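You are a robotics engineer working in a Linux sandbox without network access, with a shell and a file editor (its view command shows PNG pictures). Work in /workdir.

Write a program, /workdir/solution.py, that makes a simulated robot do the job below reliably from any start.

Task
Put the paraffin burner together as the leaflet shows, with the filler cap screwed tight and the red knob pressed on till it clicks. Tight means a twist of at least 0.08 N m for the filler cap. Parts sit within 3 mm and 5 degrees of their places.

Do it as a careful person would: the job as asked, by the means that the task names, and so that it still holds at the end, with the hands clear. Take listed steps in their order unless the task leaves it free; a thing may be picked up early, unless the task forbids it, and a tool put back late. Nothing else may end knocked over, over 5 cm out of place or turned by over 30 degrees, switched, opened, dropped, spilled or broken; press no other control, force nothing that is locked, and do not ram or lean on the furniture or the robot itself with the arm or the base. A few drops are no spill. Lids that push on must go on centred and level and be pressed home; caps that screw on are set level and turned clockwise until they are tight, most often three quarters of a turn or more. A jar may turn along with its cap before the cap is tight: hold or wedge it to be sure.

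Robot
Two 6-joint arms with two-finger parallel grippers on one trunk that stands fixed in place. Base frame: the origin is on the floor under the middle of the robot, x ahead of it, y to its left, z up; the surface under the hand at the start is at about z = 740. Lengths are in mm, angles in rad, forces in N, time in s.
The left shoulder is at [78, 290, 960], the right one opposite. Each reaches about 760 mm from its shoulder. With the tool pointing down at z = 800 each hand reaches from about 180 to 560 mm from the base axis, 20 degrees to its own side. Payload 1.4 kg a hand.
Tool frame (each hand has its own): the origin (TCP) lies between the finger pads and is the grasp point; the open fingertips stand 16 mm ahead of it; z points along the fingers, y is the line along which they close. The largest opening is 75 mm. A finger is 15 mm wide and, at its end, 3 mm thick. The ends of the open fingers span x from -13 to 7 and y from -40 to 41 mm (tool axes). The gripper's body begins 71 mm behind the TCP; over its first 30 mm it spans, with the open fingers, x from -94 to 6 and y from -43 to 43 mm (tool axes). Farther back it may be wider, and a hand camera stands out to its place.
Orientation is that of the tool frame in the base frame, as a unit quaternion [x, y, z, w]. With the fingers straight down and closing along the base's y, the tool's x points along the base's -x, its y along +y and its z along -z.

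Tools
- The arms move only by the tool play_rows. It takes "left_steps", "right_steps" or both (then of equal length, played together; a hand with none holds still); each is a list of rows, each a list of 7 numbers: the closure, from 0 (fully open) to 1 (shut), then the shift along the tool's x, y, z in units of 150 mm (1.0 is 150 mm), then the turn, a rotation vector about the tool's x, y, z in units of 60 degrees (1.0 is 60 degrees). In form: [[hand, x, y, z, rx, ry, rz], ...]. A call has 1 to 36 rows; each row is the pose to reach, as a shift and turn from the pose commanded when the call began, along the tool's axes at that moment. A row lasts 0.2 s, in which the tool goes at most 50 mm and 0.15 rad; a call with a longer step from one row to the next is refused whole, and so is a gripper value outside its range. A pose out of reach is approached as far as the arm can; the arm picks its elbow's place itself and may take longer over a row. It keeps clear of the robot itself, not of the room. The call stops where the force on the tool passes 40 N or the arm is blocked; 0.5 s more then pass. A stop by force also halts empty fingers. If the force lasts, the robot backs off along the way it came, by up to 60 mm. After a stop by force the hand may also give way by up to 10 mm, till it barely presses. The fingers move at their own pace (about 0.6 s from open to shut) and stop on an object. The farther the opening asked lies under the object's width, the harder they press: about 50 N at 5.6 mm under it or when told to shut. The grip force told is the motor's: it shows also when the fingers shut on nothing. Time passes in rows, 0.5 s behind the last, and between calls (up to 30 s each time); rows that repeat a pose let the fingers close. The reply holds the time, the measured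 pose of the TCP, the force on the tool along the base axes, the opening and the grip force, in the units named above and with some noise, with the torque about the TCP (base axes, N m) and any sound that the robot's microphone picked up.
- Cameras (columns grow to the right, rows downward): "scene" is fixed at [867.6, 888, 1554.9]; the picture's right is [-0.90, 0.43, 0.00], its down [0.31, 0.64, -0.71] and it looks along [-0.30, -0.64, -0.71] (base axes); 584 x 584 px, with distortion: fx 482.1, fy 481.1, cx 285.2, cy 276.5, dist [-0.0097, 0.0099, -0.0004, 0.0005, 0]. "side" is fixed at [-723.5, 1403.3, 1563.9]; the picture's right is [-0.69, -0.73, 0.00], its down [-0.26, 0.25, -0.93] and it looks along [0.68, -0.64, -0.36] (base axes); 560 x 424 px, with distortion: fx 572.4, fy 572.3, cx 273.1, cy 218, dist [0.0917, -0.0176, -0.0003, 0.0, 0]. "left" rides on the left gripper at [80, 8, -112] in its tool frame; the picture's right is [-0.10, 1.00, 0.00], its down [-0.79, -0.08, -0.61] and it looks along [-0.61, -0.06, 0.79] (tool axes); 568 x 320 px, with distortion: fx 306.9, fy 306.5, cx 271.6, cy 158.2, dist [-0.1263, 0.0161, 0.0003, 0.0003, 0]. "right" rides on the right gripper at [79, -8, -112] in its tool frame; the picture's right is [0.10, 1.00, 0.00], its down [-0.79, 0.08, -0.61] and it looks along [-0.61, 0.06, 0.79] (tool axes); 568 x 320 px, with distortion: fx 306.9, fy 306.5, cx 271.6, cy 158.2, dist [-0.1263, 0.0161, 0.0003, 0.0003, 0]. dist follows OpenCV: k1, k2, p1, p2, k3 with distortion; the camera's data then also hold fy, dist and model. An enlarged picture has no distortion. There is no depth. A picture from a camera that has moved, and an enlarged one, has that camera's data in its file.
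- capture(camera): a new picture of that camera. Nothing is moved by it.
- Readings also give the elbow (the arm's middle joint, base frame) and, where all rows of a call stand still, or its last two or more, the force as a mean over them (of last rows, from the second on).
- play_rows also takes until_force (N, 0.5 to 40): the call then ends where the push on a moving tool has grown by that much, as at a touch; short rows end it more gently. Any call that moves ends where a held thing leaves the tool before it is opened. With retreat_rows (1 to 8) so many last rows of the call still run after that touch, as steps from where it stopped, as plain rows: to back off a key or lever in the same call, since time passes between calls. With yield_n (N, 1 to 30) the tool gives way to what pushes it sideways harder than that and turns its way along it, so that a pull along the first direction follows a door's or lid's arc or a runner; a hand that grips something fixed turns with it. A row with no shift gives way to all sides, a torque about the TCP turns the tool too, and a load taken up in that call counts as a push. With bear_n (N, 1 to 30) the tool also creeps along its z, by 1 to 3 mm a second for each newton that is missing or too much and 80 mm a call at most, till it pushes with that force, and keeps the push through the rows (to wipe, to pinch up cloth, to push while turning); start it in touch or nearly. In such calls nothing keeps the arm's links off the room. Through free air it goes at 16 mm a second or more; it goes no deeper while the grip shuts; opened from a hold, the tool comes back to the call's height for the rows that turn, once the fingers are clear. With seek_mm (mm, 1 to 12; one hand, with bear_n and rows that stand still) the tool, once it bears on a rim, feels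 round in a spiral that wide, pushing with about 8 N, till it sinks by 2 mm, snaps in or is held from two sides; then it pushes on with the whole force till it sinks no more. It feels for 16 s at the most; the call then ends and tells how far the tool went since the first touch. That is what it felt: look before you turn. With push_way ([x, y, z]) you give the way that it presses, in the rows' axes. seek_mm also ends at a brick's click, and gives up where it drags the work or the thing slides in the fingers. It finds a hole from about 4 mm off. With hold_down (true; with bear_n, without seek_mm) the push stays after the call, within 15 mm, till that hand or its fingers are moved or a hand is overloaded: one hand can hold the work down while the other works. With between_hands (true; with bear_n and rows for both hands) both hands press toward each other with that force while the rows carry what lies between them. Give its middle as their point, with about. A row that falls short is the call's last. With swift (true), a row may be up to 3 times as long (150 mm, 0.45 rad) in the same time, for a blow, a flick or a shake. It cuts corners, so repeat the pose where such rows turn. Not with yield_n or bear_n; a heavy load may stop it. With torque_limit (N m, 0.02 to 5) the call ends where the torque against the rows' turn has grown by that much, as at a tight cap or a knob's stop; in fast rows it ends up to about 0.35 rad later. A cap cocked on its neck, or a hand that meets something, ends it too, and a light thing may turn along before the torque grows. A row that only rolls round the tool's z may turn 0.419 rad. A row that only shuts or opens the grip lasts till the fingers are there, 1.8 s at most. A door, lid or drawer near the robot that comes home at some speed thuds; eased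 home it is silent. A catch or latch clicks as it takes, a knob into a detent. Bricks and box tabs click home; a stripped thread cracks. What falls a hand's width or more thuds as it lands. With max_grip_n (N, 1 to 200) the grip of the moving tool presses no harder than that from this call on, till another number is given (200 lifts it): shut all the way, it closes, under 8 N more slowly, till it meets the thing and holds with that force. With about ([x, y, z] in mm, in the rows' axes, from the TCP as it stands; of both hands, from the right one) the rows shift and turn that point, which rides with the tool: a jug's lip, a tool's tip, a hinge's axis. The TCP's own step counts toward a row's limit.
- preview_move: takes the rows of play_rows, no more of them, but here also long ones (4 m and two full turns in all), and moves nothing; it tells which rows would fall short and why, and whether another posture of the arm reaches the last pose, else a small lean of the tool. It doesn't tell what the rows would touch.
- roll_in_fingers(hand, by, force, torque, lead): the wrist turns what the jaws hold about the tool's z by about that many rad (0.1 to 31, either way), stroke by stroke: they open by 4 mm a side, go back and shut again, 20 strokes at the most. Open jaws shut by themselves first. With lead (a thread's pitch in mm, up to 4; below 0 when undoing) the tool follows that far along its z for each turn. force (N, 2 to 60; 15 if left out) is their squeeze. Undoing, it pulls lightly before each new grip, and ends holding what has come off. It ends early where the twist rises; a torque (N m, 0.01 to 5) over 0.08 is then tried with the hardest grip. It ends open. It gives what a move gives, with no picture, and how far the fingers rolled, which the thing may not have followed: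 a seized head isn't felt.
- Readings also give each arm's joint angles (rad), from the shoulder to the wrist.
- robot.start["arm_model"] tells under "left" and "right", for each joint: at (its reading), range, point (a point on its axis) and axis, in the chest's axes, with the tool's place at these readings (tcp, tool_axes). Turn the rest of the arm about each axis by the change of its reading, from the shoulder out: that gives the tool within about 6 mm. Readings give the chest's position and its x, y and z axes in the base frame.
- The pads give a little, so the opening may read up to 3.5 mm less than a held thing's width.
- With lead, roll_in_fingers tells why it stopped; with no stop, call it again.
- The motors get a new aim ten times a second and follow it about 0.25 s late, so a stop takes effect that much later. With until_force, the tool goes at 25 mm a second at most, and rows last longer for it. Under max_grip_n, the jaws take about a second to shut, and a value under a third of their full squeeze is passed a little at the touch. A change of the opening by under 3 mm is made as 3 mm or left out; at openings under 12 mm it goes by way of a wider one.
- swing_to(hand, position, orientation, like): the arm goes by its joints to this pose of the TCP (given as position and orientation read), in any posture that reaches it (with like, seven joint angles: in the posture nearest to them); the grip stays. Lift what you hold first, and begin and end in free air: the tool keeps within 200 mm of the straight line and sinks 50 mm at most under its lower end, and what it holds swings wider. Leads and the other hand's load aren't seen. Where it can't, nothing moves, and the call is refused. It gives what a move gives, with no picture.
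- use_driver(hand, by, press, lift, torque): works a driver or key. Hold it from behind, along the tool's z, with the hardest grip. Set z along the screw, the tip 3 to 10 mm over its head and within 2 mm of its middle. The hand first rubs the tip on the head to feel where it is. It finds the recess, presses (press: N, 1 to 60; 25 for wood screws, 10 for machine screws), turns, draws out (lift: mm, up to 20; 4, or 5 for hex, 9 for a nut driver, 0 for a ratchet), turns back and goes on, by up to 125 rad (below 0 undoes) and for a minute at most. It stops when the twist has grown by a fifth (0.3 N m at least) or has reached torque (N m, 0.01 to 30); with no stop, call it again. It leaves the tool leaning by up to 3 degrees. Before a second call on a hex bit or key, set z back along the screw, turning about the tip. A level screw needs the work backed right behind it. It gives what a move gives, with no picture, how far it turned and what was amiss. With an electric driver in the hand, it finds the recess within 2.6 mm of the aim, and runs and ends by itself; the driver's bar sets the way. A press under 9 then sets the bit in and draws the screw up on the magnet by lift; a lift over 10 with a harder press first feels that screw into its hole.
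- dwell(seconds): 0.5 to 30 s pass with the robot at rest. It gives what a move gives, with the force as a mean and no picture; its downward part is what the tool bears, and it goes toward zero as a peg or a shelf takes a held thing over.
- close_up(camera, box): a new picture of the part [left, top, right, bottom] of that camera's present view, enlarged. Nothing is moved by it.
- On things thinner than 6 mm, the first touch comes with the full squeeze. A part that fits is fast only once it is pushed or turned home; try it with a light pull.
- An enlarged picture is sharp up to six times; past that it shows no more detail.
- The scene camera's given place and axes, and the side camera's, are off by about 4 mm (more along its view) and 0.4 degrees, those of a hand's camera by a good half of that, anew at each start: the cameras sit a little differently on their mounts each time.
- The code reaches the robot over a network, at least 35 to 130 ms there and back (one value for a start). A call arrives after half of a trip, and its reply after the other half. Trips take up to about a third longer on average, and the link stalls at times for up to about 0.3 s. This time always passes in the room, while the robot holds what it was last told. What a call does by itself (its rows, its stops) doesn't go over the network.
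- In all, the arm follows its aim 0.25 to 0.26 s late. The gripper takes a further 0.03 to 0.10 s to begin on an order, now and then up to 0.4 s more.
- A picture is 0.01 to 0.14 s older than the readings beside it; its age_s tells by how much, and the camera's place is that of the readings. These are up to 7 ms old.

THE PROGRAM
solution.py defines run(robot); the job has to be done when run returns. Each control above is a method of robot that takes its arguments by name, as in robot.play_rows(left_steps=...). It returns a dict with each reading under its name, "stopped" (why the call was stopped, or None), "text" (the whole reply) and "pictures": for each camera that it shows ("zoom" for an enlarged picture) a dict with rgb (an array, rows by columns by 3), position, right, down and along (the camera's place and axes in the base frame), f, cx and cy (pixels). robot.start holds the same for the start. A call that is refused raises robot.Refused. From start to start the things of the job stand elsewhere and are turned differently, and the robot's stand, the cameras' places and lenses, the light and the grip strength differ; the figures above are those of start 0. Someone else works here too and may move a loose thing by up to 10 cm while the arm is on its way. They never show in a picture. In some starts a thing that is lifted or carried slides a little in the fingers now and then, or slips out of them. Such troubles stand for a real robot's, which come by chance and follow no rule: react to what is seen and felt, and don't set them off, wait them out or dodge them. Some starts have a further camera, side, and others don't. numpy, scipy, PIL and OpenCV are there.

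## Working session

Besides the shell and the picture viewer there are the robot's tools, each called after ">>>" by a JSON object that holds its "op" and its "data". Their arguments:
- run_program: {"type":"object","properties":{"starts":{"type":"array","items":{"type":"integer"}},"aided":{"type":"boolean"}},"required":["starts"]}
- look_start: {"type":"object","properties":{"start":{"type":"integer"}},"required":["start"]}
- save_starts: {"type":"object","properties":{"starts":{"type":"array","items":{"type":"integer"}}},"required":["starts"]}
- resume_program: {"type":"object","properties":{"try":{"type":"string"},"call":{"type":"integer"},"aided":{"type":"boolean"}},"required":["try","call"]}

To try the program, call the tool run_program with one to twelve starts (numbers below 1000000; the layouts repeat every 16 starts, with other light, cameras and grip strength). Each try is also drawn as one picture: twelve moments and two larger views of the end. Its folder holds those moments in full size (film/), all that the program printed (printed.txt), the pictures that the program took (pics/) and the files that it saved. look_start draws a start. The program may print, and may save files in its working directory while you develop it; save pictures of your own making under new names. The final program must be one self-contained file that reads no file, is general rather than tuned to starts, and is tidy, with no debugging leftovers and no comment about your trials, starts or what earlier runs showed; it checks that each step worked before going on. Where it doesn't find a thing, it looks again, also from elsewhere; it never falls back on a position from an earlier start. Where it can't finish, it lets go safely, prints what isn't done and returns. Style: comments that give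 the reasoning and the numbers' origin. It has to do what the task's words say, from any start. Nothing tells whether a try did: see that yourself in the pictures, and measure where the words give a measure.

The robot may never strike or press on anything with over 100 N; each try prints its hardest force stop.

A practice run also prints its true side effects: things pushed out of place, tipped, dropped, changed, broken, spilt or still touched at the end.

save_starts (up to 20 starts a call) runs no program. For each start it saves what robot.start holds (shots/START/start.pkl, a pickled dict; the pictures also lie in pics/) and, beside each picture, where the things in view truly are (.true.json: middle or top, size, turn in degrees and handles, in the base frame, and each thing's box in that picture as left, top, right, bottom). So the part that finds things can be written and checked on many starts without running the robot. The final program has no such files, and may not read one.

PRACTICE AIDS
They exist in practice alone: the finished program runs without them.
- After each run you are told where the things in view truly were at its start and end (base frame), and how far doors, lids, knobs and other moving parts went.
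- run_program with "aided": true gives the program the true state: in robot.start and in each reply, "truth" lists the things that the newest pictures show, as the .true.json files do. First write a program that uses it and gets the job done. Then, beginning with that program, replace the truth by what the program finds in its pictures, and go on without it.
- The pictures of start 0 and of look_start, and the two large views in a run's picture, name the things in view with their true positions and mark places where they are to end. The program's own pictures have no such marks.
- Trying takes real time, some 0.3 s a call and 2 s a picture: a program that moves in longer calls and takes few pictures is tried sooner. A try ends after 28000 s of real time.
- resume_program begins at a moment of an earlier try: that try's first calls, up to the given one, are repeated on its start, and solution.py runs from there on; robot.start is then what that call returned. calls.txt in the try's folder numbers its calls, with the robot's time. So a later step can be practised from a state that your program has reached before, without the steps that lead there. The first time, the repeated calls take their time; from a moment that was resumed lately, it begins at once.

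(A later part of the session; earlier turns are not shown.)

```bash
cd /workdir && cat src/a_kin.py src/e_arm.py
```

```text
"""Puts the paraffin burner together in the leaflet's order.

Everything is measured with the two hand cameras, by fitting edge models of the things to enlarged pictures:
1. Each hand sees the tank from several sides, which calibrates its joints and its camera.
2. The table is searched for the parts; each find is confirmed from close by.
3. One hand takes a part and brings it over its seat while the other watches from the side. Both see the part against the
   tank, so the errors of the readings drop out. The part is lowered by feel and pressed or screwed home.
4. Each part is measured on its seat before the next is begun. What is moved or lost is sought again, and stood up if need be.
Lengths are in mm and angles in rad, unless told otherwise; poses are 4 x 4 matrices in the base frame.
"""
import copy
import functools
import itertools

import cv2
import numpy as np
from scipy.sparse.csgraph import dijkstra
from scipy.spatial import ConvexHull
from scipy.spatial.distance import cdist
from scipy.spatial.transform import Rotation

TABLE = 740.0         # as the task gives it; the calibration refines it
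UP = np.array([0.0, 0.0, 1.0])
AHEAD = (350, 150)    # about the middle of the worktop, which reaches farther to the left


class Trouble(Exception):
    """A step didn't work out; the text says why. A part is given up when the weights of its troubles pass 10."""
    weight = 1


class DeadEnd(Trouble):
    """Trying again is not likely to help."""
    weight = 4


# ---------------------------------------------------------------- geometry

def unit(v):
    v = np.asarray(v, float)
    return v / np.linalg.norm(v, axis=-1, keepdims=True)


def rot(v):
    return cv2.Rodrigues(np.asarray(v, float).reshape(3, 1))[0]


def rotvec(R):
    return Rotation.from_matrix(R).as_rotvec()


def pose(p=(0, 0, 0), R=None):
    T = np.eye(4)
    T[:3, 3] = p
    if R is not None:
        T[:3, :3] = R
    return T


def inv(T):
    return pose(-T[:3, :3].T @ T[:3, 3], T[:3, :3].T)


def apply(T, points):
    return np.asarray(points, float) @ T[:3, :3].T + T[:3, 3]


def yawed(angle):
    return rot([0, 0, angle])


def heading_of(v):
    return np.arctan2(v[1], v[0])


def wrap(angle, period=2 * np.pi):
    return (angle + period / 2) % period - period / 2


def tool_axes(heading, pitch):
    """Fingers closing level, leaning out by pitch toward heading; the camera is on the near side."""
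    return yawed(heading) @ rot([0, np.pi - pitch, 0])


def pitch_of(T):
    return np.arctan2(-T[2, 0], -T[2, 2])


def facing(T):
    """The heading that a tool leans toward."""
    return heading_of(T[:, 1]) - np.pi / 2


def raised(T, height):
    return pose(UP * height) @ T


def lean_of(T):
    """How far a thing has fallen over about its own y; 0 if it stands, or would come to stand when let go of."""
    lean = np.arctan2(-T[2, 0], T[2, 2])
    return lean * (abs(lean) > 0.6)


def level(T):
    return pose(T[:3, 3], yawed(facing(T)) @ rot([0, lean_of(T), 0]))


def about(point, R):
    return pose(point - R @ point, R)


# Link lengths, from robot.start["arm_model"] turned back to zero readings.
SHOULDER_Z, SHOULDER_OUT = 960.0, 20.0
UPPER_ARM, FOREARM, FOREARM_BEND = 264.0, np.hypot(245.0, 60.0), np.arctan2(60.0, 245.0)
WRIST_LINK, HAND_LENGTH, HAND_OFFSET = 74.0, 166.3, 44.0
LIMITS = np.array([[-2.583, 3.019], [-1.536, 2.059], [0.035, 3.054], [-1.536, 1.536], [0.035, 3.107], [-2.059, 2.059]])


class Chain:
    """Kinematics of one arm; side is +1 for the left and -1 for the right."""

    def __init__(self, side):
        self.side = side
        self.base = np.array([60.0, 300.0 * side, SHOULDER_Z])
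        self.flange = np.array([[1.0, 0, 0], [0, 0, -side], [0, side, 0]])

    def frames(self, q):
        """Tool pose, and a point and the axis of each joint."""
        s = self.side
        steps = [((0, 0, 0), (0, 0, -s)), ((SHOULDER_OUT, 0, 0), (0, 1, 0)), ((0, 0, UPPER_ARM), (0, 1, 0)),
                 ((-60.0, 0, 245.0), (0, 1, 0)), ((0, 0, WRIST_LINK), (-s, 0, 0)), ((0, 0, 0), (0, 1, 0))]
        p, R, points, axes = self.base, np.eye(3), [], []
        for (offset, axis), angle in zip(steps, q):
            p = p + R @ offset
            points.append(p)
            axes.append(R @ axis)
            R = R @ rot(np.multiply(axis, angle))
        R = R @ self.flange
        return pose(p + R @ [HAND_OFFSET, 0, HAND_LENGTH], R), np.array(points), np.array(axes)

    def tool(self, q):
        return self.frames(q)[0]

    def skeleton(self, q):
        """Tool pose, and the places of shoulder, elbow, both wrist joints and the motor that stands out from the second."""
        T, points, axes = self.frames(q)
        return T, [*points[1:5], points[4] + 68 * self.side * axes[4]]

    def joints(self, T):
        """Elbow-up joint angles for a tool pose, or None when the arm is too short."""
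        s, R = self.side, T[:3, :3]
        w = T[:3, 3] - R @ [HAND_OFFSET, 0, HAND_LENGTH] - self.base
        heading = heading_of(w)
        R = yawed(-heading) @ R
        q5 = np.arccos(np.clip(-s * R[1, 2], -1, 1))
        lean = np.arctan2(R[0, 2], R[2, 2]) % (2 * np.pi)
        rest = rot([s * q5, 0, 0]) @ rot([0, -lean, 0]) @ R @ self.flange.T
        out = np.hypot(w[0], w[1]) - SHOULDER_OUT - WRIST_LINK * np.sin(lean)
        up = w[2] - WRIST_LINK * np.cos(lean)
        c = (out ** 2 + up ** 2 - UPPER_ARM ** 2 - FOREARM ** 2) / (2 * UPPER_ARM * FOREARM)
        if abs(c) > 1:
            return None
        bend = np.arccos(c)
        q2 = np.arctan2(out, up) - np.arctan2(FOREARM * np.sin(bend), UPPER_ARM + FOREARM * c)
        q3 = bend + FOREARM_BEND
        return np.array([-s * heading, q2, q3, wrap(lean - q2 - q3), q5, np.arctan2(rest[0, 2], rest[0, 0])])


# ---------------------------------------------------------------- the arms

# A finger's cross sections (z, far x, near x, thickness) in the tool's frame, as pictures of it show them.
FINGER = np.array([(16, -3, 5, 3), (0, -13, 6, 5), (-20, -27, 6, 13), (-45, -55, 6, 25), (-57, -70, 6, 27)])
OPEN = 75.0
# The edges of the open fingers that the hand's own camera sees, from their tips back.
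JAWS = Shape(lines=[np.r_[a, b] * [1, side, 1, 1, side, 1] for side in (1, -1) for edge in (
    [(-10.8, 37.5, 8), (-25, 37.5, -12), (-32.6, 37.5, -25)], [(6.4, 38, 14.5), (6.4, 39.5, 14.5)],
    [(7.4, 40.2, 13), (7.4, 41.3, 0), (7.4, 45.2, -15), (7.4, 51.2, -30), (7.4, 61, -54)]) for a, b in zip(edge, edge[1:])])
STRAIGHT = FOREARM_BEND + 0.16    # the elbow's angle at which, for all one knows, it may be read as straight
BENT = 0.95       # with the elbow straighter than this (rad) the hand's scatter and the calibration's errors grow
STIFFNESS = np.array([80.0, 80, 80, 10, 10, 10])      # N m per rad: the joints' give against the force readings


def hand_hulls(width):
    """Corners of the convex pieces of fingers, body, wrist and camera, in the tool's frame."""
    sections = np.vstack([FINGER, (-71, -94, 6, 29)])
    hulls = [[(x, side * (width / 2 + y), z) for z, x0, x1, t in sections[k:k + 2] for x in (x0, x1) for y in (0, t)]
             for side in (1, -1) for k in range(len(FINGER))]
    rest = block((-94, -66, -90), (6, 66, -68)) + block((-80, -36, -205), (-8, 36, -90)) + block((-8, -27, -140), (107, 27, -102))
    return np.vstack([hulls, rest.boxes()])


def hand_balls(width):
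    """Balls (x, y, z, radius) in the tool's frame that cover fingers, body, wrist and camera."""
    balls = []
    for z in (15, 8, 0, -9, -18, -27, -36, -45, -57):
        x0, x1, t = (np.interp(-z, -FINGER[:, 0], FINGER[:, k]) for k in (1, 2, 3))
        for side in (1, -1):
            balls += [(x, side * (width / 2 + 1), z, 1) for x in np.linspace(x0 + 1, x1 - 1, int((x1 - x0) / 12) + 2)]
            balls += [(x, side * (width / 2 + y * t - 1), z, 1) for x, y in ((x1 - 1, 1), ((x0 + x1) / 2, 0.7))]
    span = max(43, width / 2 + 27) - 8
    balls += [(x, y, -65, 8) for x in np.linspace(-86, -2, 7) for y in np.linspace(-span, span, 7)]
    balls += [(x, y, -88, 14) for x in (-80, -44, -8) for y in (-29, 0, 29)]
    balls += [(-HAND_OFFSET, 0, z, 36) for z in (-110, -140, -170)] + [(-80, 0, -110, 20)]
    balls += [(x, 0, -124, 14) for x in (0, 22, 44, 66)] + [(88, y, -121, 19) for y in (-8, 8)]
    return np.array(balls, float)


def zoom_box(lens, camera, points, border):
    """The box, in a camera's own pixels, that holds the points; six times is the most that shows more detail."""
    p = apply(inv(camera), points)
    depth = np.maximum(p[:, 2:], 30)
    xy = np.clip(p[:, :2] / depth, -1.3, 1.3)
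    r2 = (xy ** 2).sum(1, keepdims=True)
    uv = xy * (1 + lens["dist"][0] * r2 + lens["dist"][1] * r2 ** 2) * lens["f"] + [lens["cx"], lens["cy"]]
    size = np.array(lens["rgb"].shape[1::-1], float)
    low = np.clip((uv - border * lens["f"] / depth).min(0), 0, size)
    high = np.clip((uv + border * lens["f"] / depth).max(0), 0, size)
    half = size / 2 * np.clip(((high - low) / size).max(), 1 / 6, 1)
    centre = np.clip((low + high) / 2, half, size - half)
    return np.r_[centre - half, centre + half].tolist()


class Arm:
    """One arm, addressed in calibrated poses of the TCP. q stands for true joint angles, readings for the motors' own."""

    def __init__(self, robot, name, calibration):
        self.robot, self.name, self.calibration = robot, name, calibration
        self.chain = Chain(1 if name == "left" else -1)
        self.slots = slice(0, 16) if name == "left" else slice(16, 32)
        self.clicked = False
        self.read(robot.start)
        # The camera sits up to 7 mm from its given place; the open fingers in its picture show where.
        self.lens = robot.start["pictures"][name]
        view = View(self.lens)
        self.given_mount = view.T = inv(self.chain.tool(self.readings)) @ view.T
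        self.seat = inv(locate([view], JAWS, np.eye(4), 12, spread(5, 0.01, 0.01)).T) @ view.T
        self.command = self.chain.tool(self.readings)     # rows count from the commanded pose, so it is kept track of
        self.in_step, self.stop = False, None
        self.opening, self.trim = OPEN, np.zeros(6)       # trim: what the joints gave to the load when last settled
        self.load, self.hold = None, np.eye(4)            # the thing in the fingers and its pose in the tool's frame

    def read(self, reply):
        # The position is given more finely than the joint angles are.
        angles = np.delete(reply[self.name + "_joint angles"], 2)
        finer = self.chain.joints(pose(reply[self.name + "_position"], self.chain.tool(angles)[:3, :3]))
        self.readings = angles if finer is None or np.abs(finer - angles).max() > 0.005 else finer
        self.width = reply[self.name + "_width"]
        self.force = np.array(reply[self.name + "_contact_force"]) # DBG
        self.reply, self.clicked = reply, self.clicked or "snap" in reply["text"] or "click" in reply["text"]

    def errors(self, change=0.0):
        return self.calibration.x[self.slots] + change

    def posture(self, readings, change=0.0):
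        """The true joint angles: each has its offset, and together they shift the hand, by about 0.125 rad each at most."""
        errors, (T, points, axes) = self.errors(change), self.chain.frames(readings)
        shift = np.linalg.solve(np.c_[np.cross(axes, T[:3, 3] - points), axes].T, np.r_[errors[6:9], 0, 0, 0])
        return readings + errors[:6] + shift / max(np.abs(shift).max() / (0.125 + errors[9]), 1)

    def footing(self, change=0.0):
        """The slight tilt of the whole arm about its base."""
        return about(self.chain.base, rot(self.errors(change)[10:13]))

    def mount(self, change=0.0):
        """The camera's pose in the tool's frame; the fingers don't show a turn about themselves."""
        return pose(R=rot(self.errors(change)[13:])) @ self.seat

    def camera(self, readings, change=0.0):
        return self.footing(change) @ self.chain.tool(self.posture(readings, change)) @ self.mount(change)

    @property
    def q(self):
        return self.posture(self.readings)

    @property
    def T(self):
        return self.footing() @ self.chain.tool(self.q)

    @property
    def lag(self):
        return self.chain.joints(self.command) - self.readings

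    def joints(self, T):
        q = self.chain.joints(inv(self.footing()) @ T)
        if q is None or q[2] < STRAIGHT:
            raise Trouble("the %s hand can't reach %s" % (self.name, T[:3, 3].round()))
        return q

    def readings_at(self, q, rounds=4):
        readings = q
        for _ in range(rounds):
            readings = readings + q - self.posture(readings)
        return readings

    def margin(self, T):
        """Least distance (rad) to a joint's stop, as it is and as it is read, or to the straight elbow; negative out of reach."""
        q = self.chain.joints(inv(self.footing()) @ T)
        if q is None:
            return -1.0
        both = np.array([q, self.readings_at(q, 1)])
        return min((both - LIMITS[:, 0]).min(), (LIMITS[:, 1] - both).min(), (q[2] - STRAIGHT) / 2)

    def bearing(self, point):
        return heading_of(point[:2] - self.chain.base[:2])

    def balls(self, qs, local):
        """For each posture, the balls that ride with the tool and those of forearm and wrist, in the base frame."""
        out, footing = [], self.footing()
        for q in qs:
            T, (_, elbow, wrist, hand, motor) = self.chain.skeleton(q)
            points = np.vstack([apply(T, local[:, :3]), motor, elbow, (elbow + wrist) / 2, (elbow + 3 * wrist) / 4, wrist, hand])
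            out.append(np.c_[apply(footing, points), np.r_[local[:, 3], 40, 60, 60, 55, 50, 45]])
        return np.array(out)

    def body(self, width=None):
        """Balls round the hand and what it carries, in the tool's frame."""
        balls = hand_balls(self.width if width is None else width)
        return np.vstack([balls, self.load.balls(self.hold)]) if self.load else balls

    def bulk(self, q):
        """A few large balls round this arm, for the other one to keep clear of."""
        local = [(0, 0, 0, 45), (-15, 30, -45, 45), (-15, -30, -45, 45), (-60, 25, -70, 50), (-60, -25, -70, 50),
                 (-44, 0, -140, 45), (25, 0, -122, 30), (85, 0, -121, 30)]
        if self.load:
            local.append((*apply(self.hold, self.load.middle), self.load.size))
        balls = self.balls([q], np.array(local, float))[0]
        return np.vstack([balls, np.linspace([*self.chain.base, 60], balls[-5], 4, endpoint=False)])

    def play(self, commands, **options):
        """Run through commanded poses; tells whether the last one was got to."""
        closure = float(np.clip(1 - self.opening / OPEN, 0, 1))
        for first in range(0, len(commands), 36):
            batch = commands[first:first + 36]
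            rows = [[closure] + (twist_between(self.command, T) / np.repeat([150, np.pi / 3], 3)).tolist() for T in batch]
            self.read(self.robot.play_rows(**{self.name + "_steps": rows}, **options))
            self.command = batch[-1]
            self.stop = self.reply["stopped"] or ("out of reach" if "out of reach" in self.reply["text"] else None)
            if self.stop:
                self.command, self.in_step = self.chain.tool(self.q), False
                return False
        return True

    def steps(self, qs, stride, lag=0.0):
        """Commands along straight lines through postures, cut into rows of at most stride mm and 0.12 rad."""
        rows, A = [], self.command
        for q in qs:
            B = self.chain.tool(self.readings_at(q) + lag)
            d, w = B[:3, 3] - A[:3, 3], rotvec(A[:3, :3].T @ B[:3, :3])
            n = int(max(np.linalg.norm(d) / stride, np.linalg.norm(w) / 0.12)) + 1
            rows += [pose(A[:3, 3] + d * k / n, A[:3, :3] @ rot(w * k / n)) for k in range(1, n + 1)]
            A = B
        return rows

    def go(self, *poses, stride=12.0, lag=0.0):
        """Go through poses in straight lines; load and friction leave the joints behind, which lag can make up for."""
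        return self.play(self.steps([self.joints(T) for T in poses], stride, lag))

    def settle(self, T, within):
        """Bring the tool to T, till the foot of its load (or the TCP) reads within so many mm of its place.

        Each joint sticks within 0.004 to 0.008 rad of its command. A dying sway about the foot frees them all, and they
        come to rest in the middle of that band. Each try still scatters by half a mm, so the trim is the mean of all.
        """
        foot, lags = self.hold[:3, 3] if self.load else np.zeros(3), [self.trim]
        F = pose(apply(T, foot), yawed(self.bearing(T[:3, 3])))
        sway = [F @ pose(R=rot(around(0.02 * (1 - k / 12), 90 * k) @ [[1, 0, 0], [0, 0.6, 1]])) @ inv(F) @ T for k in range(13)]
        while len(lags) < 6 and self.go(*sway, lag=self.trim):
            lags.append(self.lag)
            self.trim, miss = np.mean(lags, 0), apply(self.T, foot) - apply(T, foot)
            say('      settle', miss, 'lag', self.lag * 1000)
            if np.hypot(*miss[:2]) < within and abs(miss[2]) < 1.5 + within:
                return

    def approach(self, T):
        """Come to rest near T, and learn the trim there."""
        self.trim = self.lag * bool(self.load)
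        self.settle(T, np.inf)
        self.trim = self.lag

    def yielding(self, force):
        """How far the joints' commands must lie beyond them to press down with this force (N)."""
        T, points, axes = self.chain.frames(self.q)
        return -force * np.cross(axes, T[:3, 3] - points)[:, 2] / 1000 / STIFFNESS

    def sync(self):
        """Name the present pose outright, in free air: after a stop the robot's command isn't known."""
        for _ in range(0 if self.in_step else 4):
            T, like = self.chain.tool(self.readings), np.insert(self.readings, 2, 0).tolist()
            try:
                self.read(self.robot.swing_to(hand=self.name, position=T[:3, 3].tolist(), like=like,
                                              orientation=Rotation.from_matrix(T[:3, :3]).as_quat().tolist()))
            except self.robot.Refused:      # right at the limit of how near it may come to itself
                self.go(pose(10 * (UP + unit(T[:3, 3] - self.chain.base))) @ self.T)
            else:
                self.command, self.in_step = T, True
                return

    def fingers(self, opening, **options):
        self.opening = opening
        self.play([self.command] * 3, **options)

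    def picture(self, points=None, border=8.0):
        """A view in the calibrated frame, enlarged to these points and border mm around them."""
        if points is None:
            view = View(self.robot.capture(camera=self.name)["pictures"][self.name])
        else:
            box = zoom_box(self.lens, self.camera(self.readings), points, border)
            view = View(self.robot.close_up(camera=self.name, box=box)["pictures"]["zoom"])
        readings = self.chain.joints(view.T @ inv(self.given_mount))
        self.readings = self.readings if readings is None else readings
        view.T, view.arm, view.readings = self.camera(self.readings), self, self.readings
        return view
```

```bash
cd /workdir && grep -v "REPLY" runs/032_start38/log.txt | head -40 | cut -c1-220; grep -n "def calibrate" -A48 src/g_eyes.py; cat exp/dbg.py
```

```text
[    0|  13    5] #1 spot tank 0.65 624
[    0|  13    5] tank [586.34 269.87 740.07] -1.05 [0] 1.57
[  137| 106   12] #2 spot tank 0.6 753
[  137| 107   12] tank [572.52 263.04 740.21] -1.08 [0, 0] 9.46
[  144| 113   13] #3 cal 0.63 781
[  144| 113   13] tank [572.58 266.24 740.29] -1.07 [0, 0, 0] 10.79
[  149| 118   14] #4 cal 0.61 752
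[  149| 119   14] tank [570.59 268.26 740.37] -1.06 [0, 0, 0, 0] 13.44
[  154| 125   15] #5 cal 0.63 781
[  154| 126   15] tank [570.73 269.45 740.43] -1.06 [0, 0, 0, 0, 0] 14.11
[  156| 130   15] #6 cal 0.62 781
[  156| 131   16] tank [571.14 270.34 740.49] -1.06 [0, 0, 0, 0, 0, 0] 14.58
[  263| 227   25] leaflet [(np.float64(0.31), 0.49, array([833., 301.])), (np.float64(0.24), 0.31, array([274., 725.])), (np.float64(0.23), 0.36, array([766.,  97.])), (np.float64(0.22), 0.26, array([273., 618.]))]
[  263| 227   25] #7 leaflet
[  263| 243   29] guess pot stand 0.22 [534. 618.] -0.0 0.96
[  296| 263   30] guess pot stand 0.15 [502. 610.] -0.0 0.91
[  319| 279   31] guess pot stand 0.06 [ 94. 930.] -0.0 3.05
[  331| 295   35] guess pot stand 0.02 [1070. -342.] -0.0 1.15
[  331| 333   46] guess leg holder 0.29 [275. 975.] -0.0 0.77
[  331| 335   47] guess leg holder 0.22 [110. 940.] -0.0 2.15
[  350| 346   48] guess leg holder 0.21 [365. 975.] -0.0 3.76
[  350| 349   49] guess leg holder 0.16 [705. 975.] -0.0 4.72
[  350| 363   53] guess jacket 0.37 [398. 168.] -0.0 1.54
[  386| 385   54] #8 see jacket 0.68 306 1.35 [-0.2   0.88  0.07] 30
[  386| 396   57] guess wide tube 0.38 [407. 327.] -0.0 0.98
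[  419| 418   58] #9 see wide tube 0.55 275 0.62 [-0.65  0.17  4.67] 30
[  419| 430   62] guess collar 0.18 [368.  51.] -0.0 0.28
[  450| 454   63] #10 see collar 0.63 432 0.53 [2.74 2.95 0.63] 30
[  450| 460   66] guess narrow tube 0.32 [ 497. -165.] -0.0 0.17
[  456| 464   66] #11 see narrow tube 0.64 176 0.68 [ 1.79 -0.32 -0.81] 30
[  456| 470   69] guess wick 0.16 [ 74. 888.] -0.0 0.63
[  470| 480   71] guess wick 0.15 [599. 813.] -0.0 0.91
[  493| 494   72] guess wick 0.15 [125. 894.] -0.0 0.22
[  518| 510   75] guess wick 0.14 [122. 729.] -0.0 0.86
[  542| 528   80] guess spreader 0.19 [ 473. -102.] -0.0 0.4
[  546| 531   80] #12 see spreader 0.68 141 0.28 [ 6.59 14.36 -2.93] 30
[  546| 534   82] guess filler cap 0.36 [344. 450.] -0.0 0.8
[  577| 552   84] #13 see filler cap 0.56 121 0.67 [-1.    6.36  2.37] 30
[  577| 554   86] guess knob 0.23 [542. 426.] -0.0 0.74
[  606| 571   88] #14 see knob 0.63 98 0.86 [3.78 1.11 1.2 ] 30
155:    def calibrate(self):
156-        """Each hand sees the tank from several sides; that gives its joints' offsets."""
157-        self.room.floor = TABLE + 150     # over the legs, the tallest parts, for as long as nothing is known
158-        if not any(self.sight_tank(arm) for arm in self.arms):
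159-            places = [(arm, place) for lap in self.LAPS for arm in self.arms for place in lap[arm.name]]
160-            if not any(self.face_table(arm, *place) and self.sight_tank(arm) for arm, place in places):
161-                raise Trouble("the tank is nowhere to be seen")
162-        for arm in self.arms:
163-            for view in ((0, 0.3, 290), (0.8, 0.2, 290), (0, 0.75, 380), (-0.8, 0.2, 290), (0, -0.1, 260)):
164-                if self.face(arm, apply(self.tank.T, [0, 0, 60]), *view, [self.tank]) and self.sight_tank(arm):
165-                    self.album.append(self.look(arm))
166-            self.park(arm)
167-
168-    @staticmethod
169-    def match(view, thing, T, reach, turn, either_end=False):
170-        """The best fit of a thing that rests on the table within reach mm and turn rad of T."""
171-        lean, grain = lean_of(T), np.clip(reach / 15, 0.8, 1.5)
172-        axes, pivot, eye = rot([0, -lean, 0]), thing.middle * bool(lean), apply(inv(T), view.T[:3, 3])
173-        free = thing.round and abs(T[2, 2]) > 0.9       # a turn wouldn't show
174-        turns = [about(pivot, axes @ V[:3, :3] @ axes.T) for V in spins(grain / min(thing.size, 50), 0 if free else turn)]
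175-        # With the elbow nearly straight, the hand can be 12 mm nearer or farther than it reads.
176-        shares = lattice([max(12 / np.linalg.norm(eye), 0.03), 0, 0], 0.025)[:, 0]
177-        variants = [pose(eye * share) @ V for share in shares for V in turns]
178-        if either_end:
179-            variants += [V @ pose(R=yawed(np.pi)) for V in variants]
180-        tilt = [0.3, 3.0] if lean and not free else 1.0 if thing.shape is LEG else 0.3
181-        cov = spread([reach, reach, 5.0], tilt, 0.01 if free else 20 + 57 * turn, pivot, axes)
182-        views = [view]
183-        if thing.shape is LEG and lean:       # its shadow has sharper edges than it has, so its colour guides the search
184-            table = np.median(np.r_[0, blueness(view, T, range(0, 138, 6), range(-30, 31, 6))])
185-            views.append(view.hued(2, table + 0.03, table + 0.11))
186-        fit = locate(views, thing.shape, T, [reach, reach, 0], cov, variants, grain, 5, axes)
187-        if len(views) > 1:
188-            fit = refine([view], thing.shape, fit.T, fit.T, cov)
189-        return fit if fit.count >= 30 else Fit(T)
190-
191-    def measure(self, arm, thing, T, reach, turn=0.06, hidden=None):
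192-        """A thing's pose within reach mm and turn rad of T; None if it isn't there, hidden if that place can't be seen."""
193-        inside = [leg for leg in self.legs if thing is self.holder and leg.slot is not None]
194-        whole = Thing(thing.name, sum((LEG.at(*leg.slot) for leg in inside), thing.shape))
195-        view = self.look(arm, whole.outline(T), reach + 4, [thing] + inside)
196-        if len(view.edges(whole.shape, T, 2.0)[0]) < 45:
197-            note("hidden " + thing.name, [view], [(whole.shape, T)])
198-            return hidden
199-        fit = self.match(view, whole, T, reach, turn, 0 < len(inside) < 3)
200-        note("see " + thing.name, [view], [(whole.shape, fit.T)], fit.support, fit.count, thing.unlike([view], fit.T), fit.T[:3, 3] - T[:3, 3], reach)
201-        if fit.support < self.SUPPORT * thing.crisp:
202-            return None
203-        return fit.T if thing.shape is LEG and not lean_of(T) else level(fit.T)


# ---- dev only
import pickle, time
np.set_printoptions(precision=2, suppress=True, linewidth=200)
LOG = open('log.txt', 'w')
DBG = dict(n=0, t0=time.time(), robot=None, notes=[])
def say(*a):
    print('[%5.0f|%4.0f %4.0f]' % (DBG.get('time', 0), time.time() - DBG['t0'], time.process_time()), *[np.round(x, 2) if isinstance(x, (float, np.floating)) else x for x in a], flush=True, file=LOG)
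def note(tag, views, items, *rest):
    DBG['n'] += 1
    say('#%d' % DBG['n'], tag, *rest)
    ims = []
    for view in views:
        im = (255 * (view.rgb[:, :, ::-1] / 255.) ** .7).astype(np.uint8)
        im[view.free == 0] = im[view.free == 0] // 2 + np.array([40, 0, 0], np.uint8)
        im = cv2.resize(im, None, fx=1.5, fy=1.5, interpolation=cv2.INTER_CUBIC)
        saved = view.hiders
        for k, (shape, T) in enumerate(items):
            view.hiders = {t: P for t, P in saved.items() if t.shape is not shape}
            for u, v in (view.edges(shape, T, 2.0)[1] + .5) * 1.5 - .5:
                cv2.circle(im, (int(round(u * 4)), int(round(v * 4))), 3, [(255, 0, 255), (0, 255, 255), (255, 255, 0)][k % 3], -1, cv2.LINE_AA, 2)
        view.hiders = saved
        ims.append(im[::-1, ::-1] if im.shape[0] < im.shape[1] else im)
    im = np.ascontiguousarray(np.hstack(ims))
    cv2.putText(im, '%d %s' % (DBG['n'], tag), (5, 20), 0, .6, (0, 0, 255), 2)
    cv2.imwrite('n%03d.jpg' % DBG['n'], im, [cv2.IMWRITE_JPEG_QUALITY, 88])
    rec = dict(tag=tag, items=[(vars(s), T) for s, T in items], rest=rest,
               views=[dict(T=v.T, q=getattr(v, 'readings', None), arm=getattr(getattr(v, 'arm', None), 'name', None), f=v.f, c=v.c, rgb=cv2.imencode('.png', v.rgb)[1], free=cv2.imencode('.png', v.free)[1], hiders=[(t.name, vars(t.shape), P) for t, P in v.hiders.items()]) for v in views])
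    pickle.dump(rec, open('n%03d.pkl' % DBG['n'], 'wb'))
_read = Arm.read
def _logged(self, reply):
    _read(self, reply)
    DBG['time'] = reply['time']
    if time.time() - DBG['t0'] > 14000 and not DBG.get('over'):
        DBG['over'] = True
        raise SystemExit('dev time limit')
    if 'truth' in reply: DBG['truth'] = reply['truth']
    extra = [l for l in reply['text'].split('\n') if l and not l.startswith(('left_', 'right_', 'time', 'chest', 'left joints', 'right joints'))]
    if extra and reply['time'] > 0: say('  REPLY', self.name, extra)
Arm.read = _logged
NAMES = {'knob': 'wick knob', 'filler cap': 'filler cap', 'wick': 'burner wick', 'collar': 'burner collar', 'narrow tube': 'narrow flame tube', 'wide tube': 'wide flame tube', 'jacket': 'burner jacket', 'spreader': 'flame spreader', 'leg': 'burner leg', 'pot stand': 'pot stand', 'tank': 'paraffin burner tank', 'leg holder': 'leg holder'}
def tpose(t): return pose([t["centre"][0], t["centre"][1], t["foot_top_z"][0]], yawed(np.radians(t["yaw"] + (30 if "tank" in t["name"] or "stand" in t["name"] else 0))))
def from_truth(job, truth):
    left = list(truth)
    for thing in job.room.things:
        for t in left:
            if t['name'] == NAMES.get(thing.name):
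                thing.T = tpose(t); left.remove(t); break
def truth_now(robot):
    r = robot.capture(camera='scene')
    return r.get('truth', [])
def truth_rel(robot, part):
    if 'truth' not in robot.start: return None
    tr = truth_now(robot); K = [tpose(t) for t in tr if 'tank' in t['name']]
    if not K: return None
    c = [(apply(inv(K[0]), [t['centre'][0], t['centre'][1], t['foot_top_z'][0]]) - part.seat, t.get('tilt')) for t in tr if t['name'] == NAMES[part.name]]
    return min(c, key=lambda p: np.linalg.norm(p[0]), default=None), 'tank', K[0][:2, 3], round(np.degrees(heading_of(K[0][:, 0])))

_run = run
def run(robot):
    import cProfile, pstats, resource
    prof = cProfile.Profile()
    try:
        prof.runcall(_run, robot) if PROFILE else _run(robot)
    finally:
        say('END rss', resource.getrusage(resource.RUSAGE_SELF).ru_maxrss // 1024)
        pickle.dump(DBG.get('sightings'), open('sightings.pkl', 'wb'))
        if PROFILE: prof.dump_stats('prof.out')
PROFILE = False
```

```bash
cd /workdir && cat src/f_room.py; sed -n 1,154p src/g_eyes.py
```

```text
# ---------------------------------------------------------------- the room

PITCHES = np.radians([-25, -12, 0, 10, 20, 28, 36, 44, 52, 60, 68])
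SWINGS = np.radians([0, 15, -15, 30, -30, 45, -45, 60, -60, 80, -80, 100, -100])


class Thing:
    """Something to keep clear of. colour is its tint against the table's."""

    def __init__(self, name, shape, colour=(0, 0, 0)):
        self.name, self.shape, self.colour = name, shape, np.array(colour)
        self.crisp = 0.7 if shape is STAND else 1.0       # the pot stand's creases are rounded, so fewer of them fit closely
        self.T = None         # its pose; None while it is in a hand, on the burner or missing
        self.missing, self.last = True, None      # last: the place to begin the search at
        self.leans, self.fallen = [0.0], False    # how it may be lying; whether it last was found other than upright

    @property
    def round(self):
        return not len(self.shape.lines)

    def lose(self, place):
        self.T, self.missing, self.last = None, True, np.r_[place[:2], TABLE + 20]
        self.leans = np.radians([0, *RESTS.get(self.shape, ())])

    def rest(self, lean):
        """Its pose when it touches a floor at z = 0 at this lean, with its middle over the origin."""
        R, rings = rot([0, lean, 0]), self.shape.rings
        return pose([-R[0, 2] * self.height / 2, 0, (rings[:, 3:4] * abs(R[2, 0]) - rings[:, 4:] * R[2, 2]).max()], R)

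    def unlike(self, views, T):
        """How far the colour at T is from its own; it seldom passes 1.5 for the thing itself."""
        if self.shape is LEG and lean_of(T):
            return max(3 - 15 * np.mean(sorted(gleam(view, T) for view in views)[-2:]), 0)
        miss = (tint(views, self.shape, T, TABLE) - self.colour) / ([0.25, 0.06, 0.06] + 0.15 * np.abs(self.colour))
        return float(np.fmin(np.linalg.norm(miss), 5))

    @property
    def corners(self):
        low, high = self.shape.boxes().min((0, 1)), self.shape.boxes().max((0, 1))
        return block(low, high).boxes()[0]

    @property
    def middle(self):
        return self.corners.mean(0)

    @property
    def size(self):
        return np.linalg.norm(np.ptp(self.corners, axis=0)) / 2

    @property
    def height(self):
        return self.corners[-1, 2]

    def outline(self, T):
        """Points all over its edges."""
        return apply(T, self.shape.samples(np.array([1e3, 0, 1e3]), 15.0)[0])

    def balls(self, T):
        points = self.outline(T)
        return np.c_[points, np.full(len(points), 1.0)]


class Part(Thing):
    """A part of the burner.

    seat: where its foot belongs in the tank's frame; mouth: the height at which it first has to fit closely;
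    grips: the point where it is pinched with the width there, and another if it is taken differently when it has fallen.
    """

    def __init__(self, name, shape, colour, seat, mouth, *grips):
        super().__init__(name, shape, colour)
        self.seat, self.mouth, self.grips = np.array(seat, float), mouth, grips
        self.slot = None      # a leg's place in the holder
        self.placed = self.done = False       # let go of on its seat; checked there
        self.snags = []

    @property
    def grip(self):
        return np.array(self.grips[-self.fallen][:3], float)

    @property
    def width(self):
        return self.grips[-self.fallen][3]

    @property
    def opening(self):
        """The fingers' opening to take it."""
        return min(self.width + 22, OPEN)

    @property
    def ajar(self):
        """The fingers' opening to let it go."""
        return min(self.width + 12, OPEN)

    def snag(self, stage, arm, hold, why=""):
        """Note that a way of taking or of mounting it has failed."""
        self.snags.append((stage, arm, pitch_of(inv(hold))))
        return Trouble(why)

    def wariness(self, stage, arm, hold):
        """A cost that makes other holds, and then the other arm, look better with each failure."""
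        return sum(5 if abs(pitch - pitch_of(inv(hold))) < 0.07 else 2 for *way, pitch in self.snags if way == [stage, arm])

    def fills(self, width):
        """Whether the fingers' opening is its own: the pads give by up to 3.5 mm, and the collar is a quarter thinner on top."""
        return max(0.7 * self.width - 3, 1.0) < width < self.width + 3

    def holds(self):
        """The ways to hold it: its poses in the tool's frame. The pot stand is taken by a fin, from either end."""
        headings = (0,) if self.round else (0, np.pi)
        return [inv(pinch(self.grip, heading, pitch, self.grip[2] > 25)) for pitch in PITCHES for heading in headings]

    def slanted(self, pitch):
        """A hold for when it has fallen; by the very fingertips if it is thin, so that they clear the table."""
        return raised(inv(pinch(self.grip, 0, pitch, False)), max(9.5 - self.width / 2, 0))

    def makeshifts(self):
        """Holds that only serve to stand it elsewhere.

        Fallen, it may be taken at any angle to its axis, and a leg anywhere along it. At the very end of the reach the
        fingertips go on its top edge, so that the camera under the hand clears the table.
        """
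        if self.fallen:
            return [self.slanted(pitch) @ pose(lower * UP) for lower in ((0, 40, 80) if self.shape is LEG else (0,))
                    for pitch in np.radians(np.arange(-180, 180, 4))]
        point = self.grip if self.shape in (LEG, STAND) else (self.height - 4) * UP
        return [inv(pinch(point, 0, pitch, False)) for pitch in np.radians(np.arange(46, 80, 2))]


def pinch(point, heading, pitch, deep):
    """The tool's pose with point between the pads: near their tips, or where they are wider if deep."""
    R = tool_axes(heading, pitch)
    return pose(point - R @ ([-2.5, 0, 4.0] if deep else [0, 0, 10.5]), R)


def backed(T, distance):
    """T drawn back, halfway between up and along the fingers: straight up would be out of reach for far things."""
    return pose(distance * unit(UP - T[:3, 2])) @ T


class Room:
    """What stands where, and ways through it."""
    CLEARANCE = 22.0      # on the way: the tool's lag and cut corners take up to half of it
    FRINGE = 110.0        # how far an arm may stick out of the ground that is known to be free of walls

    def __init__(self, arms, things):
        self.arms, self.things = arms, things
        self.floor = TABLE
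        self.random = np.random.default_rng(0)
        self.ground = np.vstack([Thing("trunk", TRUNK).corners] + [arm.T[:3, 3] for arm in arms])[:, :2]
        self.ground = np.vstack([self.ground] + [arm.chain.base[:2] + [250, 0] for arm in arms])
        self.footprints, self.fence = [], ConvexHull(self.ground).equations

    def claim(self, points):
        """Where things stand there is no wall, nor between them and the robot."""
        self.footprints.append(points[:, :2])
        self.fence = ConvexHull(np.vstack([self.ground] + self.footprints)).equations

    def inland(self, points):
        """How far points are inside the ground that is known to be table: all that things have been seen to stand on."""
        sides = ConvexHull(np.vstack(self.footprints)).equations
        return -(points[..., :2] @ sides[:, :2].T + sides[:, 2]).max(-1)

    def beyond(self, points):
        return (points[:, :2] @ self.fence[:, :2].T + self.fence[:, 2]).max(1)

    def other(self, arm):
        return self.arms[arm is self.arms[0]]

    def distances(self, points, radii, skip=()):
        """From balls to the unknown room, the table, the robot's trunk and each thing: one row for each of these."""
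        rows = [self.FRINGE - self.beyond(points), points[:, 2] - self.floor, TRUNK.distance(points)]
        for thing in self.things:
            if thing.T is not None and thing not in skip:
                local = apply(inv(thing.T), points)
                rows.append(np.linalg.norm(local - thing.middle, axis=1) - thing.size)
                near = rows[-1] - radii < 40
                rows[-1][near] = thing.shape.distance(local[near])
        return np.array(rows) - radii

    def space(self, points, part):
        """From points to all that stands round a part. Asked as for balls, since distances are only exact within 40 mm."""
        return self.distances(points, 150, [part])[2:].min(0) + 150

    def vacant(self, thing, T):
        """Whether a thing could be at T without standing on another's ground."""
        foot = thing.outline(T)[:, :2]
        # What has fallen may have come to rest against something.
        foot = np.vstack([foot + shrink * (foot.mean(0) - foot) for shrink in (0.15 * bool(lean_of(T)), 0.5)])
        points = np.vstack([np.c_[foot, np.full(len(foot), TABLE + z)] for z in (2.5, 20, 90)])
        return self.distances(points, 0, [thing])[3:].min() > 1.5

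    def gaps(self, arm, qs, body, skip=(), alone=False, other_q=None):
        """Clearance of an arm from each obstacle (rows; the other arm's is the last) in each posture (columns)."""
        balls = arm.balls(qs, body)
        points, radii = balls[..., :3].reshape(-1, 3), balls[..., 3].ravel()
        # The robot refuses to bring a hand within 45 mm of the line from its own shoulder to its elbow.
        hand, upper = balls[..., :3] - arm.chain.base, balls[:, -5:-4, :3] - arm.chain.base
        own = np.linalg.norm(hand - upper * np.clip((hand * upper).sum(2, keepdims=True) / UPPER_ARM ** 2, 0, 1), axis=2) - 45
        own[:, -5:] = np.inf
        rows = np.vstack([self.distances(points, radii, skip), own.ravel() - radii])
        if not alone:
            bulk = self.other(arm).bulk(self.other(arm).q if other_q is None else other_q)
            rows = np.vstack([rows, (cdist(points, bulk[:, :3]) - bulk[:, 3]).min(1) - radii - 20])
        return rows.reshape(len(rows), len(qs), -1).min(2)

    def risk(self, arm, poses, body, skip=()):
        """A cost for poses that come near obstacles or the ends of the reach; infinite if they won't do."""
        margin = min(map(arm.margin, poses))
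        if margin < 0.015:
            return np.inf
        qs = [arm.joints(T) for T in poses]
        gaps = self.gaps(arm, qs, body, skip, alone=True).min(1)
        if gaps.min() < 0.5:
            return np.inf
        # The steep terms keep plans so far from these bounds that they still work with the hold as it turns out.
        return ((6 * np.exp(-gaps / 5) + 15 * np.exp(-gaps / 1.5)).sum() + 4 * np.exp(-gaps[0] / 30)
                + 4 * np.exp(-margin / 0.07) + 20 * np.exp(-margin / 0.025) + 8 * max(BENT - qs[0][2], 0))

    def in_sight(self, arm, eye, point, skip=()):
        """Whether nothing, the other arm included, stands between a camera and what is within 35 mm of a point."""
        other, way = self.other(arm), unit(eye - point)
        line = point + way * np.arange(min(35 / np.hypot(*way[:2]), 70), np.linalg.norm(eye - point), 5)[:, None]
        balls = other.balls([other.q], hand_balls(other.width))[0]
        return (self.distances(line, np.zeros(len(line)), skip)[2:].min() > 2
                and (cdist(line, balls[:, :3]) - balls[:, 3]).min() > 8)

    @staticmethod
    def between(a, b):
        """Postures from a to b, about 20 mm apart: no joint is more than 700 mm from the hand."""
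        n = int(np.linalg.norm((b - a) * [600, 600, 500, 300, 220, 180]) / 20) + 1
        return a + (b - a) * np.linspace(0, 1, n + 1)[:, None]

    def route(self, arm, goal, body, clearance):
        """Postures along a short free way to the goal, through random ones where needed; None if there is none."""
        ends = [arm.T, goal]
        poses = ends + [raised(T, up) for T in ends for up in (30, 60, 110)] + [backed(T, d) for T in ends for d in (40, 90)]
        leans = [(wrap(facing(T) - arm.bearing(T[:3, 3])), pitch_of(T)) for T in ends]
        for u in self.random.uniform(-0.1, 1.1, 250):
            p = (1 - u) * ends[0][:3, 3] + u * goal[:3, 3] + self.random.normal([0, 0, 70], [70, 70, 60])
            swing, pitch = (1 - u) * np.array(leans[0]) + u * np.array(leans[1]) + self.random.normal(0, 0.2, 2)
            poses.append(pose(p, tool_axes(arm.bearing(p) + swing, pitch)))
        qs = np.array([arm.q, arm.joints(goal)] + [arm.joints(T) for T in poses[2:] if arm.margin(T) > 0.06])
        gaps = self.gaps(arm, qs, body).T[:, :, None]
        keep = (gaps.min((1, 2)) > clearance) | (np.arange(len(qs)) < 2)
        qs, gaps = qs[keep], gaps[keep]
        weighted = qs * [450, 450, 400, 250, 180, 120]
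        cost, checked = cdist(weighted, weighted) + 25, set()
        for _ in range(300):
            before = dijkstra(cost, indices=0, return_predecessors=True)[1]
            if before[1] < 0:
                break
            path = [1]
            while path[0]:
                path.insert(0, before[path[0]])
            for i, j in zip(path, path[1:]):
                if (i, j) not in checked:
                    leg = self.between(qs[i], qs[j])
                    # Next to an end that is closer than the clearance, it is enough to be drawing away.
                    ramp = clearance / 7 * np.arange(len(leg)) - 1
                    need = np.minimum(np.minimum(gaps[i] + ramp, gaps[j] + ramp[::-1]), clearance)
                    if (self.gaps(arm, leg, body) < need).any():
                        cost[i, j] = cost[j, i] = np.inf
                        break
                    checked.add((i, j))
            else:
                return [q for i, j in zip(path, path[1:]) for q in [*self.between(qs[i], qs[j])[1:], qs[j]]]
        return None


# ---------------------------------------------------------------- looking

def spins(step, span=np.pi):
    """Turns about z, step apart, to both sides."""
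    return [pose(R=yawed(a)) for a in np.arange(-int(span / step), int(span / step) + 1) * step]


def make_parts():
    """The parts in the leaflet's order. Seats and grips follow from the shapes; the tints were measured in pictures."""
    return [Part("knob", KNOB, (-0.55, 0.88, 0.05), (*SPINDLE, 61), 72.3, (0, 0, 11.5, 25.8), (0, 0, 8.5, 25.8)),
            Part("filler cap", CAP, (-0.8, -0.05, 0.15), (*NECK, 57), 69, (0, 0, 11, 31.6), (0, 0, 8, 31.6)),
            Part("wick", WICK, (-0.25, 0, 0), (0, 0, 55), 94, (0, 0, 30, 38)),
            Part("collar", COLLAR, (-0.72, 0.11, -0.5), (0, 0, 55), 99, (0, 0, 13, 59.6)),
            Part("narrow tube", NARROW, (-0.65, 0.06, 0), (0, 0, 95), 103, (0, 0, 48, 29.4)),
            Part("wide tube", WIDE, (-0.35, 0, 0.02), (0, 0, 83), 91, (0, 0, 62, 50.8)),
            Part("jacket", JACKET, (-1.1, -0.02, 0.09), (0, 0, 77), 163, (0, 0, 62, 59.6)),
            Part("spreader", SPREADER, (-0.55, 0.03, 0.08), (0, 0, 151), 161, (0, 0, 23.5, 14), (0, 0, 11, 40)),
            *[Part("leg", LEG, (-0.2, 0, 0), (*socket, 55), 79, (0, 0, 106, 12.8)) for socket in SOCKETS],
            Part("pot stand", STAND, (-1.08, -0.03, 0.11), (0, 0, 180), 193, (48, 0, 15, 5.3))]


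class Lookout:
    """Both arms with what they know of the table: travelling and looking."""
    # Where each hand looks for things, as heading (outward) and distance from its base; the later laps only if need be.
    LAPS = [{"left": [(-0.6, 400), (0.1, 400), (0.8, 400)], "right": [(-0.65, 400), (-0.1, 400)]},
            {"left": [(1.5, 420), (1.5, 150), (0.7, 200), (-0.2, 200)], "right": [(-0.5, 240), (-0.1, 600), (-0.6, 640)]},
            {"left": [(-0.6, 650), (0.0, 650), (0.6, 620), (2.1, 330)], "right": [(0.1, 300), (-1.0, 450)]}]
    TANK_SUPPORT = 0.28       # 0.32 to 0.6 of its edges fit where it is, up to 0.22 elsewhere
    SUPPORT = 0.32            # for the other things, 0.4 to 0.8 and up to 0.25

    def __init__(self, robot):
        self.robot, self.calibration = robot, Calibration()
        self.arms = [Arm(robot, name, self.calibration) for name in ("left", "right")]
        self.tank, self.leaflet, self.parts = Thing("tank", TANK), Thing("leaflet", LEAFLET), make_parts()
        self.holder = Thing("leg holder", HOLDER, (-0.2, 0.1, -0.13))
        self.legs = [part for part in self.parts if part.shape is LEG]
        for leg, slot in zip(self.legs, SLOTS):
            leg.slot, leg.missing = slot, False       # they are found with their holder
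        self.room = Room(self.arms, [self.tank, self.leaflet, self.holder] + self.parts)
        self.album = []       # wide views of the table, for a search

    def look(self, arm, points=None, border=8.0, sought=()):
        """A view from a hand, with both hands masked and all things but those sought known to hide what is behind them."""
        view, other = arm.picture(points, border), self.room.other(arm)
        joints, ball = other.chain.skeleton(other.q)[1], 40 * unit(lattice(1.8, 1) + 1e-6)
        for corners in [*TRUNK.boxes()] + [np.vstack([a + ball, b + ball]) for a, b in zip(joints, joints[1:])]:
            view.mask(corners)
        for each in self.arms:
            for hull in hand_hulls(each.width)[:-2 if each is arm else None]:
                view.mask(apply(each.T, hull), 2.0 if each is arm else 3.0)
            if each.load and each.load not in sought:
                view.hiders[each.load] = each.T @ each.hold
        view.hiders.update({thing: thing.T for thing in self.room.things if thing.T is not None and thing not in sought})
        if len(sought) == 1 and sought[0] in self.legs and sought[0].missing:
            view.blank()      # any straight edge could pass for a lying leg's
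        return view

    def park(self, arm, room_left=lambda q: 99):
        """Out of the way, high by its own shoulder: ahead of it, or as far to its side as leaves the other arm room."""
        headings = arm.chain.side * np.array([0.1, 0.5, 0.9, 1.3])
        places = [pose(arm.chain.base + yawed(h) @ [out, 0, up], tool_axes(h, pitch))
                  for h in headings for out, up, pitch in ((235, 65, 0.15), (215, 130, 0.4))]
        places = [T for T in places if self.room.gaps(arm, [arm.joints(T)], arm.body()).min() > self.room.CLEARANCE]
        places.sort(key=lambda T: -min(room_left(arm.joints(T)), 70))
        return any(self.travel(arm, T, polite=False) for T in places[:3])

    def travel(self, arm, goal, opening=None, polite=True):
        """Go to a pose by a free way; the other arm makes room if need be. False if there is no way."""
        if arm.margin(goal) < 0.01:
            return False
        other, q = self.room.other(arm), arm.joints(goal)
        body = arm.body() if opening is None else np.vstack([arm.body(), arm.body(opening)])

        def room_left(other_q):
            return self.room.gaps(arm, [q], body, other_q=other_q)[-1, 0]
        # The last try goes at half the speed, and so can pass things at half the distance.
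        for apart, pace in ((40, 1.0), (10, 1.0), (10, 0.5)) if polite else ((10, 1.0),):
            arm.sync()
            way = self.room.route(arm, goal, body, pace * self.room.CLEARANCE) if room_left(other.q) > apart else None
            if way:
                arm.opening = arm.opening if opening is None else opening
                if arm.play(arm.steps(way, 30 * pace)):
                    return True
                if arm.stop != "out of reach":
                    raise Trouble("the %s arm was stopped on its way: %s" % (arm.name, arm.stop))
            if apart > 10 and not other.load:
                self.park(other, room_left)
        return False

    def face(self, arm, point, swing, pitch, distance, skip=()):
        """Bring a hand's camera to see a point, as nearly as can be at this swing, pitch and distance."""
        grid = np.meshgrid(np.arange(-6, 7) * 0.2, np.arange(-2, 8) * 0.15, np.arange(150, 700, 35))
        choices = np.stack(grid, -1).reshape(-1, 3)
        cost = np.linalg.norm((choices - [swing, pitch, distance]) / [0.5, 0.3, 90], axis=1)
        body, lens, tries = arm.body(), arm.mount()[:3, 3], 0
        for s, p, d in choices[np.argsort(cost)]:
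            R = tool_axes(arm.bearing(point) + s, p)
            # 24 degrees off the tool's axis is the middle of what the fingers leave free.
            T = pose(point - R @ (lens + d * np.array([-np.sin(0.42), 0, np.cos(0.42)])), R)
            if (arm.margin(T) > 0.08 and arm.joints(T)[2] > BENT and self.room.gaps(arm, [arm.joints(T)], body).min() > 30
                    and self.room.in_sight(arm, apply(T, lens), point, skip)):
                tries += 1
                if self.travel(arm, T, None if arm.load else OPEN, polite=False):
                    return True
                if tries > 4:
                    break
        return False

    def face_table(self, arm, heading, distance):
        point = np.r_[arm.chain.base[:2] + distance * yawed(heading * arm.chain.side)[:2, 0], TABLE + 20]
        return self.face(arm, point, 0, 0.15, 450, self.room.things)

    def spot_tank(self, arm, centre, reach):
        """Seek the tank within reach mm of centre, with no trust in the calibration; a view of it and its fit there.

        Its creases are faint and the pot stand's rings look much like them, so its green outline is sought first.
        """
        wide, heights = self.look(arm, sought=self.room.things), [pose(z * UP) for z in (-40, -20, 0, 20, 40)]
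        found = sweep([wide.green()], TANK_ROUGH, np.r_[centre[:2], TABLE], reach, 3.0, heights)
        for _, T in best_apart(found, 120, 2):
            view = self.look(arm, apply(T, Thing("", TANK).corners), 25, self.room.things)
            green, away = view.green(), T[:3, 3] - view.T[:3, 3]
            variants = [pose(s * away, rot(w)) for s in (-0.1, 0, 0.1) for w in lattice([0.09, 0.09, 0], 0.05)]
            T = locate([green], TANK_ROUGH, pose(T[:3, 3]), 24, spread(20, 4, 0.01), variants, 3.0, 4).T
            tilts = [about(55 * UP, rot(w)) for w in lattice([0.05, 0.05, 0], 0.05)]
            fit = locate([view], self.tank.shape, T, 6, spread(20, 4, 10), [a @ b for a in tilts for b in spins(0.07)], 3.0, 4)
            note("spot tank", [view], [(TANK, fit.T)], fit.support, fit.count)
            if fit.support > self.TANK_SUPPORT and fit.count > 150:
                return view, fit
        return None, None

    def sight_tank(self, arm):
        """Measure the tank from where a hand is, for the calibration; also where it has been moved to."""
        known, fit = self.tank.T is not None, None
        if known and self.calibration.count(arm):
            view = self.look(arm, self.tank.outline(self.tank.T), 30, [self.tank])
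            fit = locate([view], self.tank.shape, self.tank.T, 27, spread(30, 5, 10), spins(0.05, 0.06), 3.0)
            note("cal", [view], [(TANK, fit.T)], fit.support, fit.count)
        if not (fit and fit.support > self.TANK_SUPPORT and fit.count > 150):
            view, fit = self.spot_tank(arm, *((self.tank.T[:3, 3], 220) if known else (arm.T[:3, 3], 650)))
        if fit:
            # The sockets look the same from three sides; only neck and spindle tell these apart.
            fit = max((refine([view], self.tank.shape, fit.T @ V, fit.T @ V, spread(20, 4, 10)) for V in spins(2 * np.pi / 3)),
                      key=lambda each: (each.support - 0.3) * each.count)
        if not (fit and self.calibration.update(arm, inv(view.T) @ fit.T, fit.cov)):
            return False
        self.tank.T, self.tank.missing = self.calibration.tank(), False
        DBG.setdefault('sightings', []).append((arm.name, arm.readings, arm.seat, inv(view.T) @ fit.T, fit.cov))
        self.room.claim(self.tank.outline(self.tank.T))
        say("tank", self.tank.T[:3, 3], heading_of(self.tank.T[:, 0]), self.calibration.places, self.calibration.cost)
        return True
```

```bash
cd /workdir && grep "REPLY" runs/032_start38/log.txt | sed -E 's/^\[[^]]*\]//; s/[0-9]+\.[0-9]+/N/g' | cut -c1-230 | sort | uniq -c | sort -rn | head -20; awk '{print $4}' runs/032_start38/calls.txt | uniq -c | head -40; head -c 1500 runs/032_start38/printed.txt
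```

```text
   8197    REPLY left ['left hand out of reach, approached as far as the arm can: row 1 (row 1: joint 4 at its end (1 is at the shoulder); short by N mm and N rad)']
      1 capture
      1 close_up
    140 play_rows
      1 swing_to
      1 play_rows
      1 capture
      1 close_up
      1 capture
      1 play_rows
      1 close_up
      1 capture
      1 play_rows
      1 close_up
      1 capture
      1 play_rows
      1 close_up
      1 capture
      1 play_rows
      1 close_up
      1 capture
     93 play_rows
      1 capture
      1 play_rows
      1 capture
     93 play_rows
      1 close_up
     26 play_rows
      1 close_up
     26 play_rows
      1 close_up
      1 play_rows
      1 close_up
     86 play_rows
      1 close_up
     26 play_rows
      1 close_up
     26 play_rows
      1 close_up
     92 play_rows
      1 capture
At the knob: the knob isn't where it was.
At the knob: the knob isn't where it was.
At the knob: the knob isn't where it was.
At the knob: the knob isn't where it was.
At the knob: the knob isn't where it was.
At the knob: the knob isn't where it was.
At the knob: the knob isn't where it was.
At the knob: the knob isn't where it was.
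At the knob: the knob isn't where it was.
At the knob: the knob isn't where it was.
At the knob: the knob isn't where it was.
```

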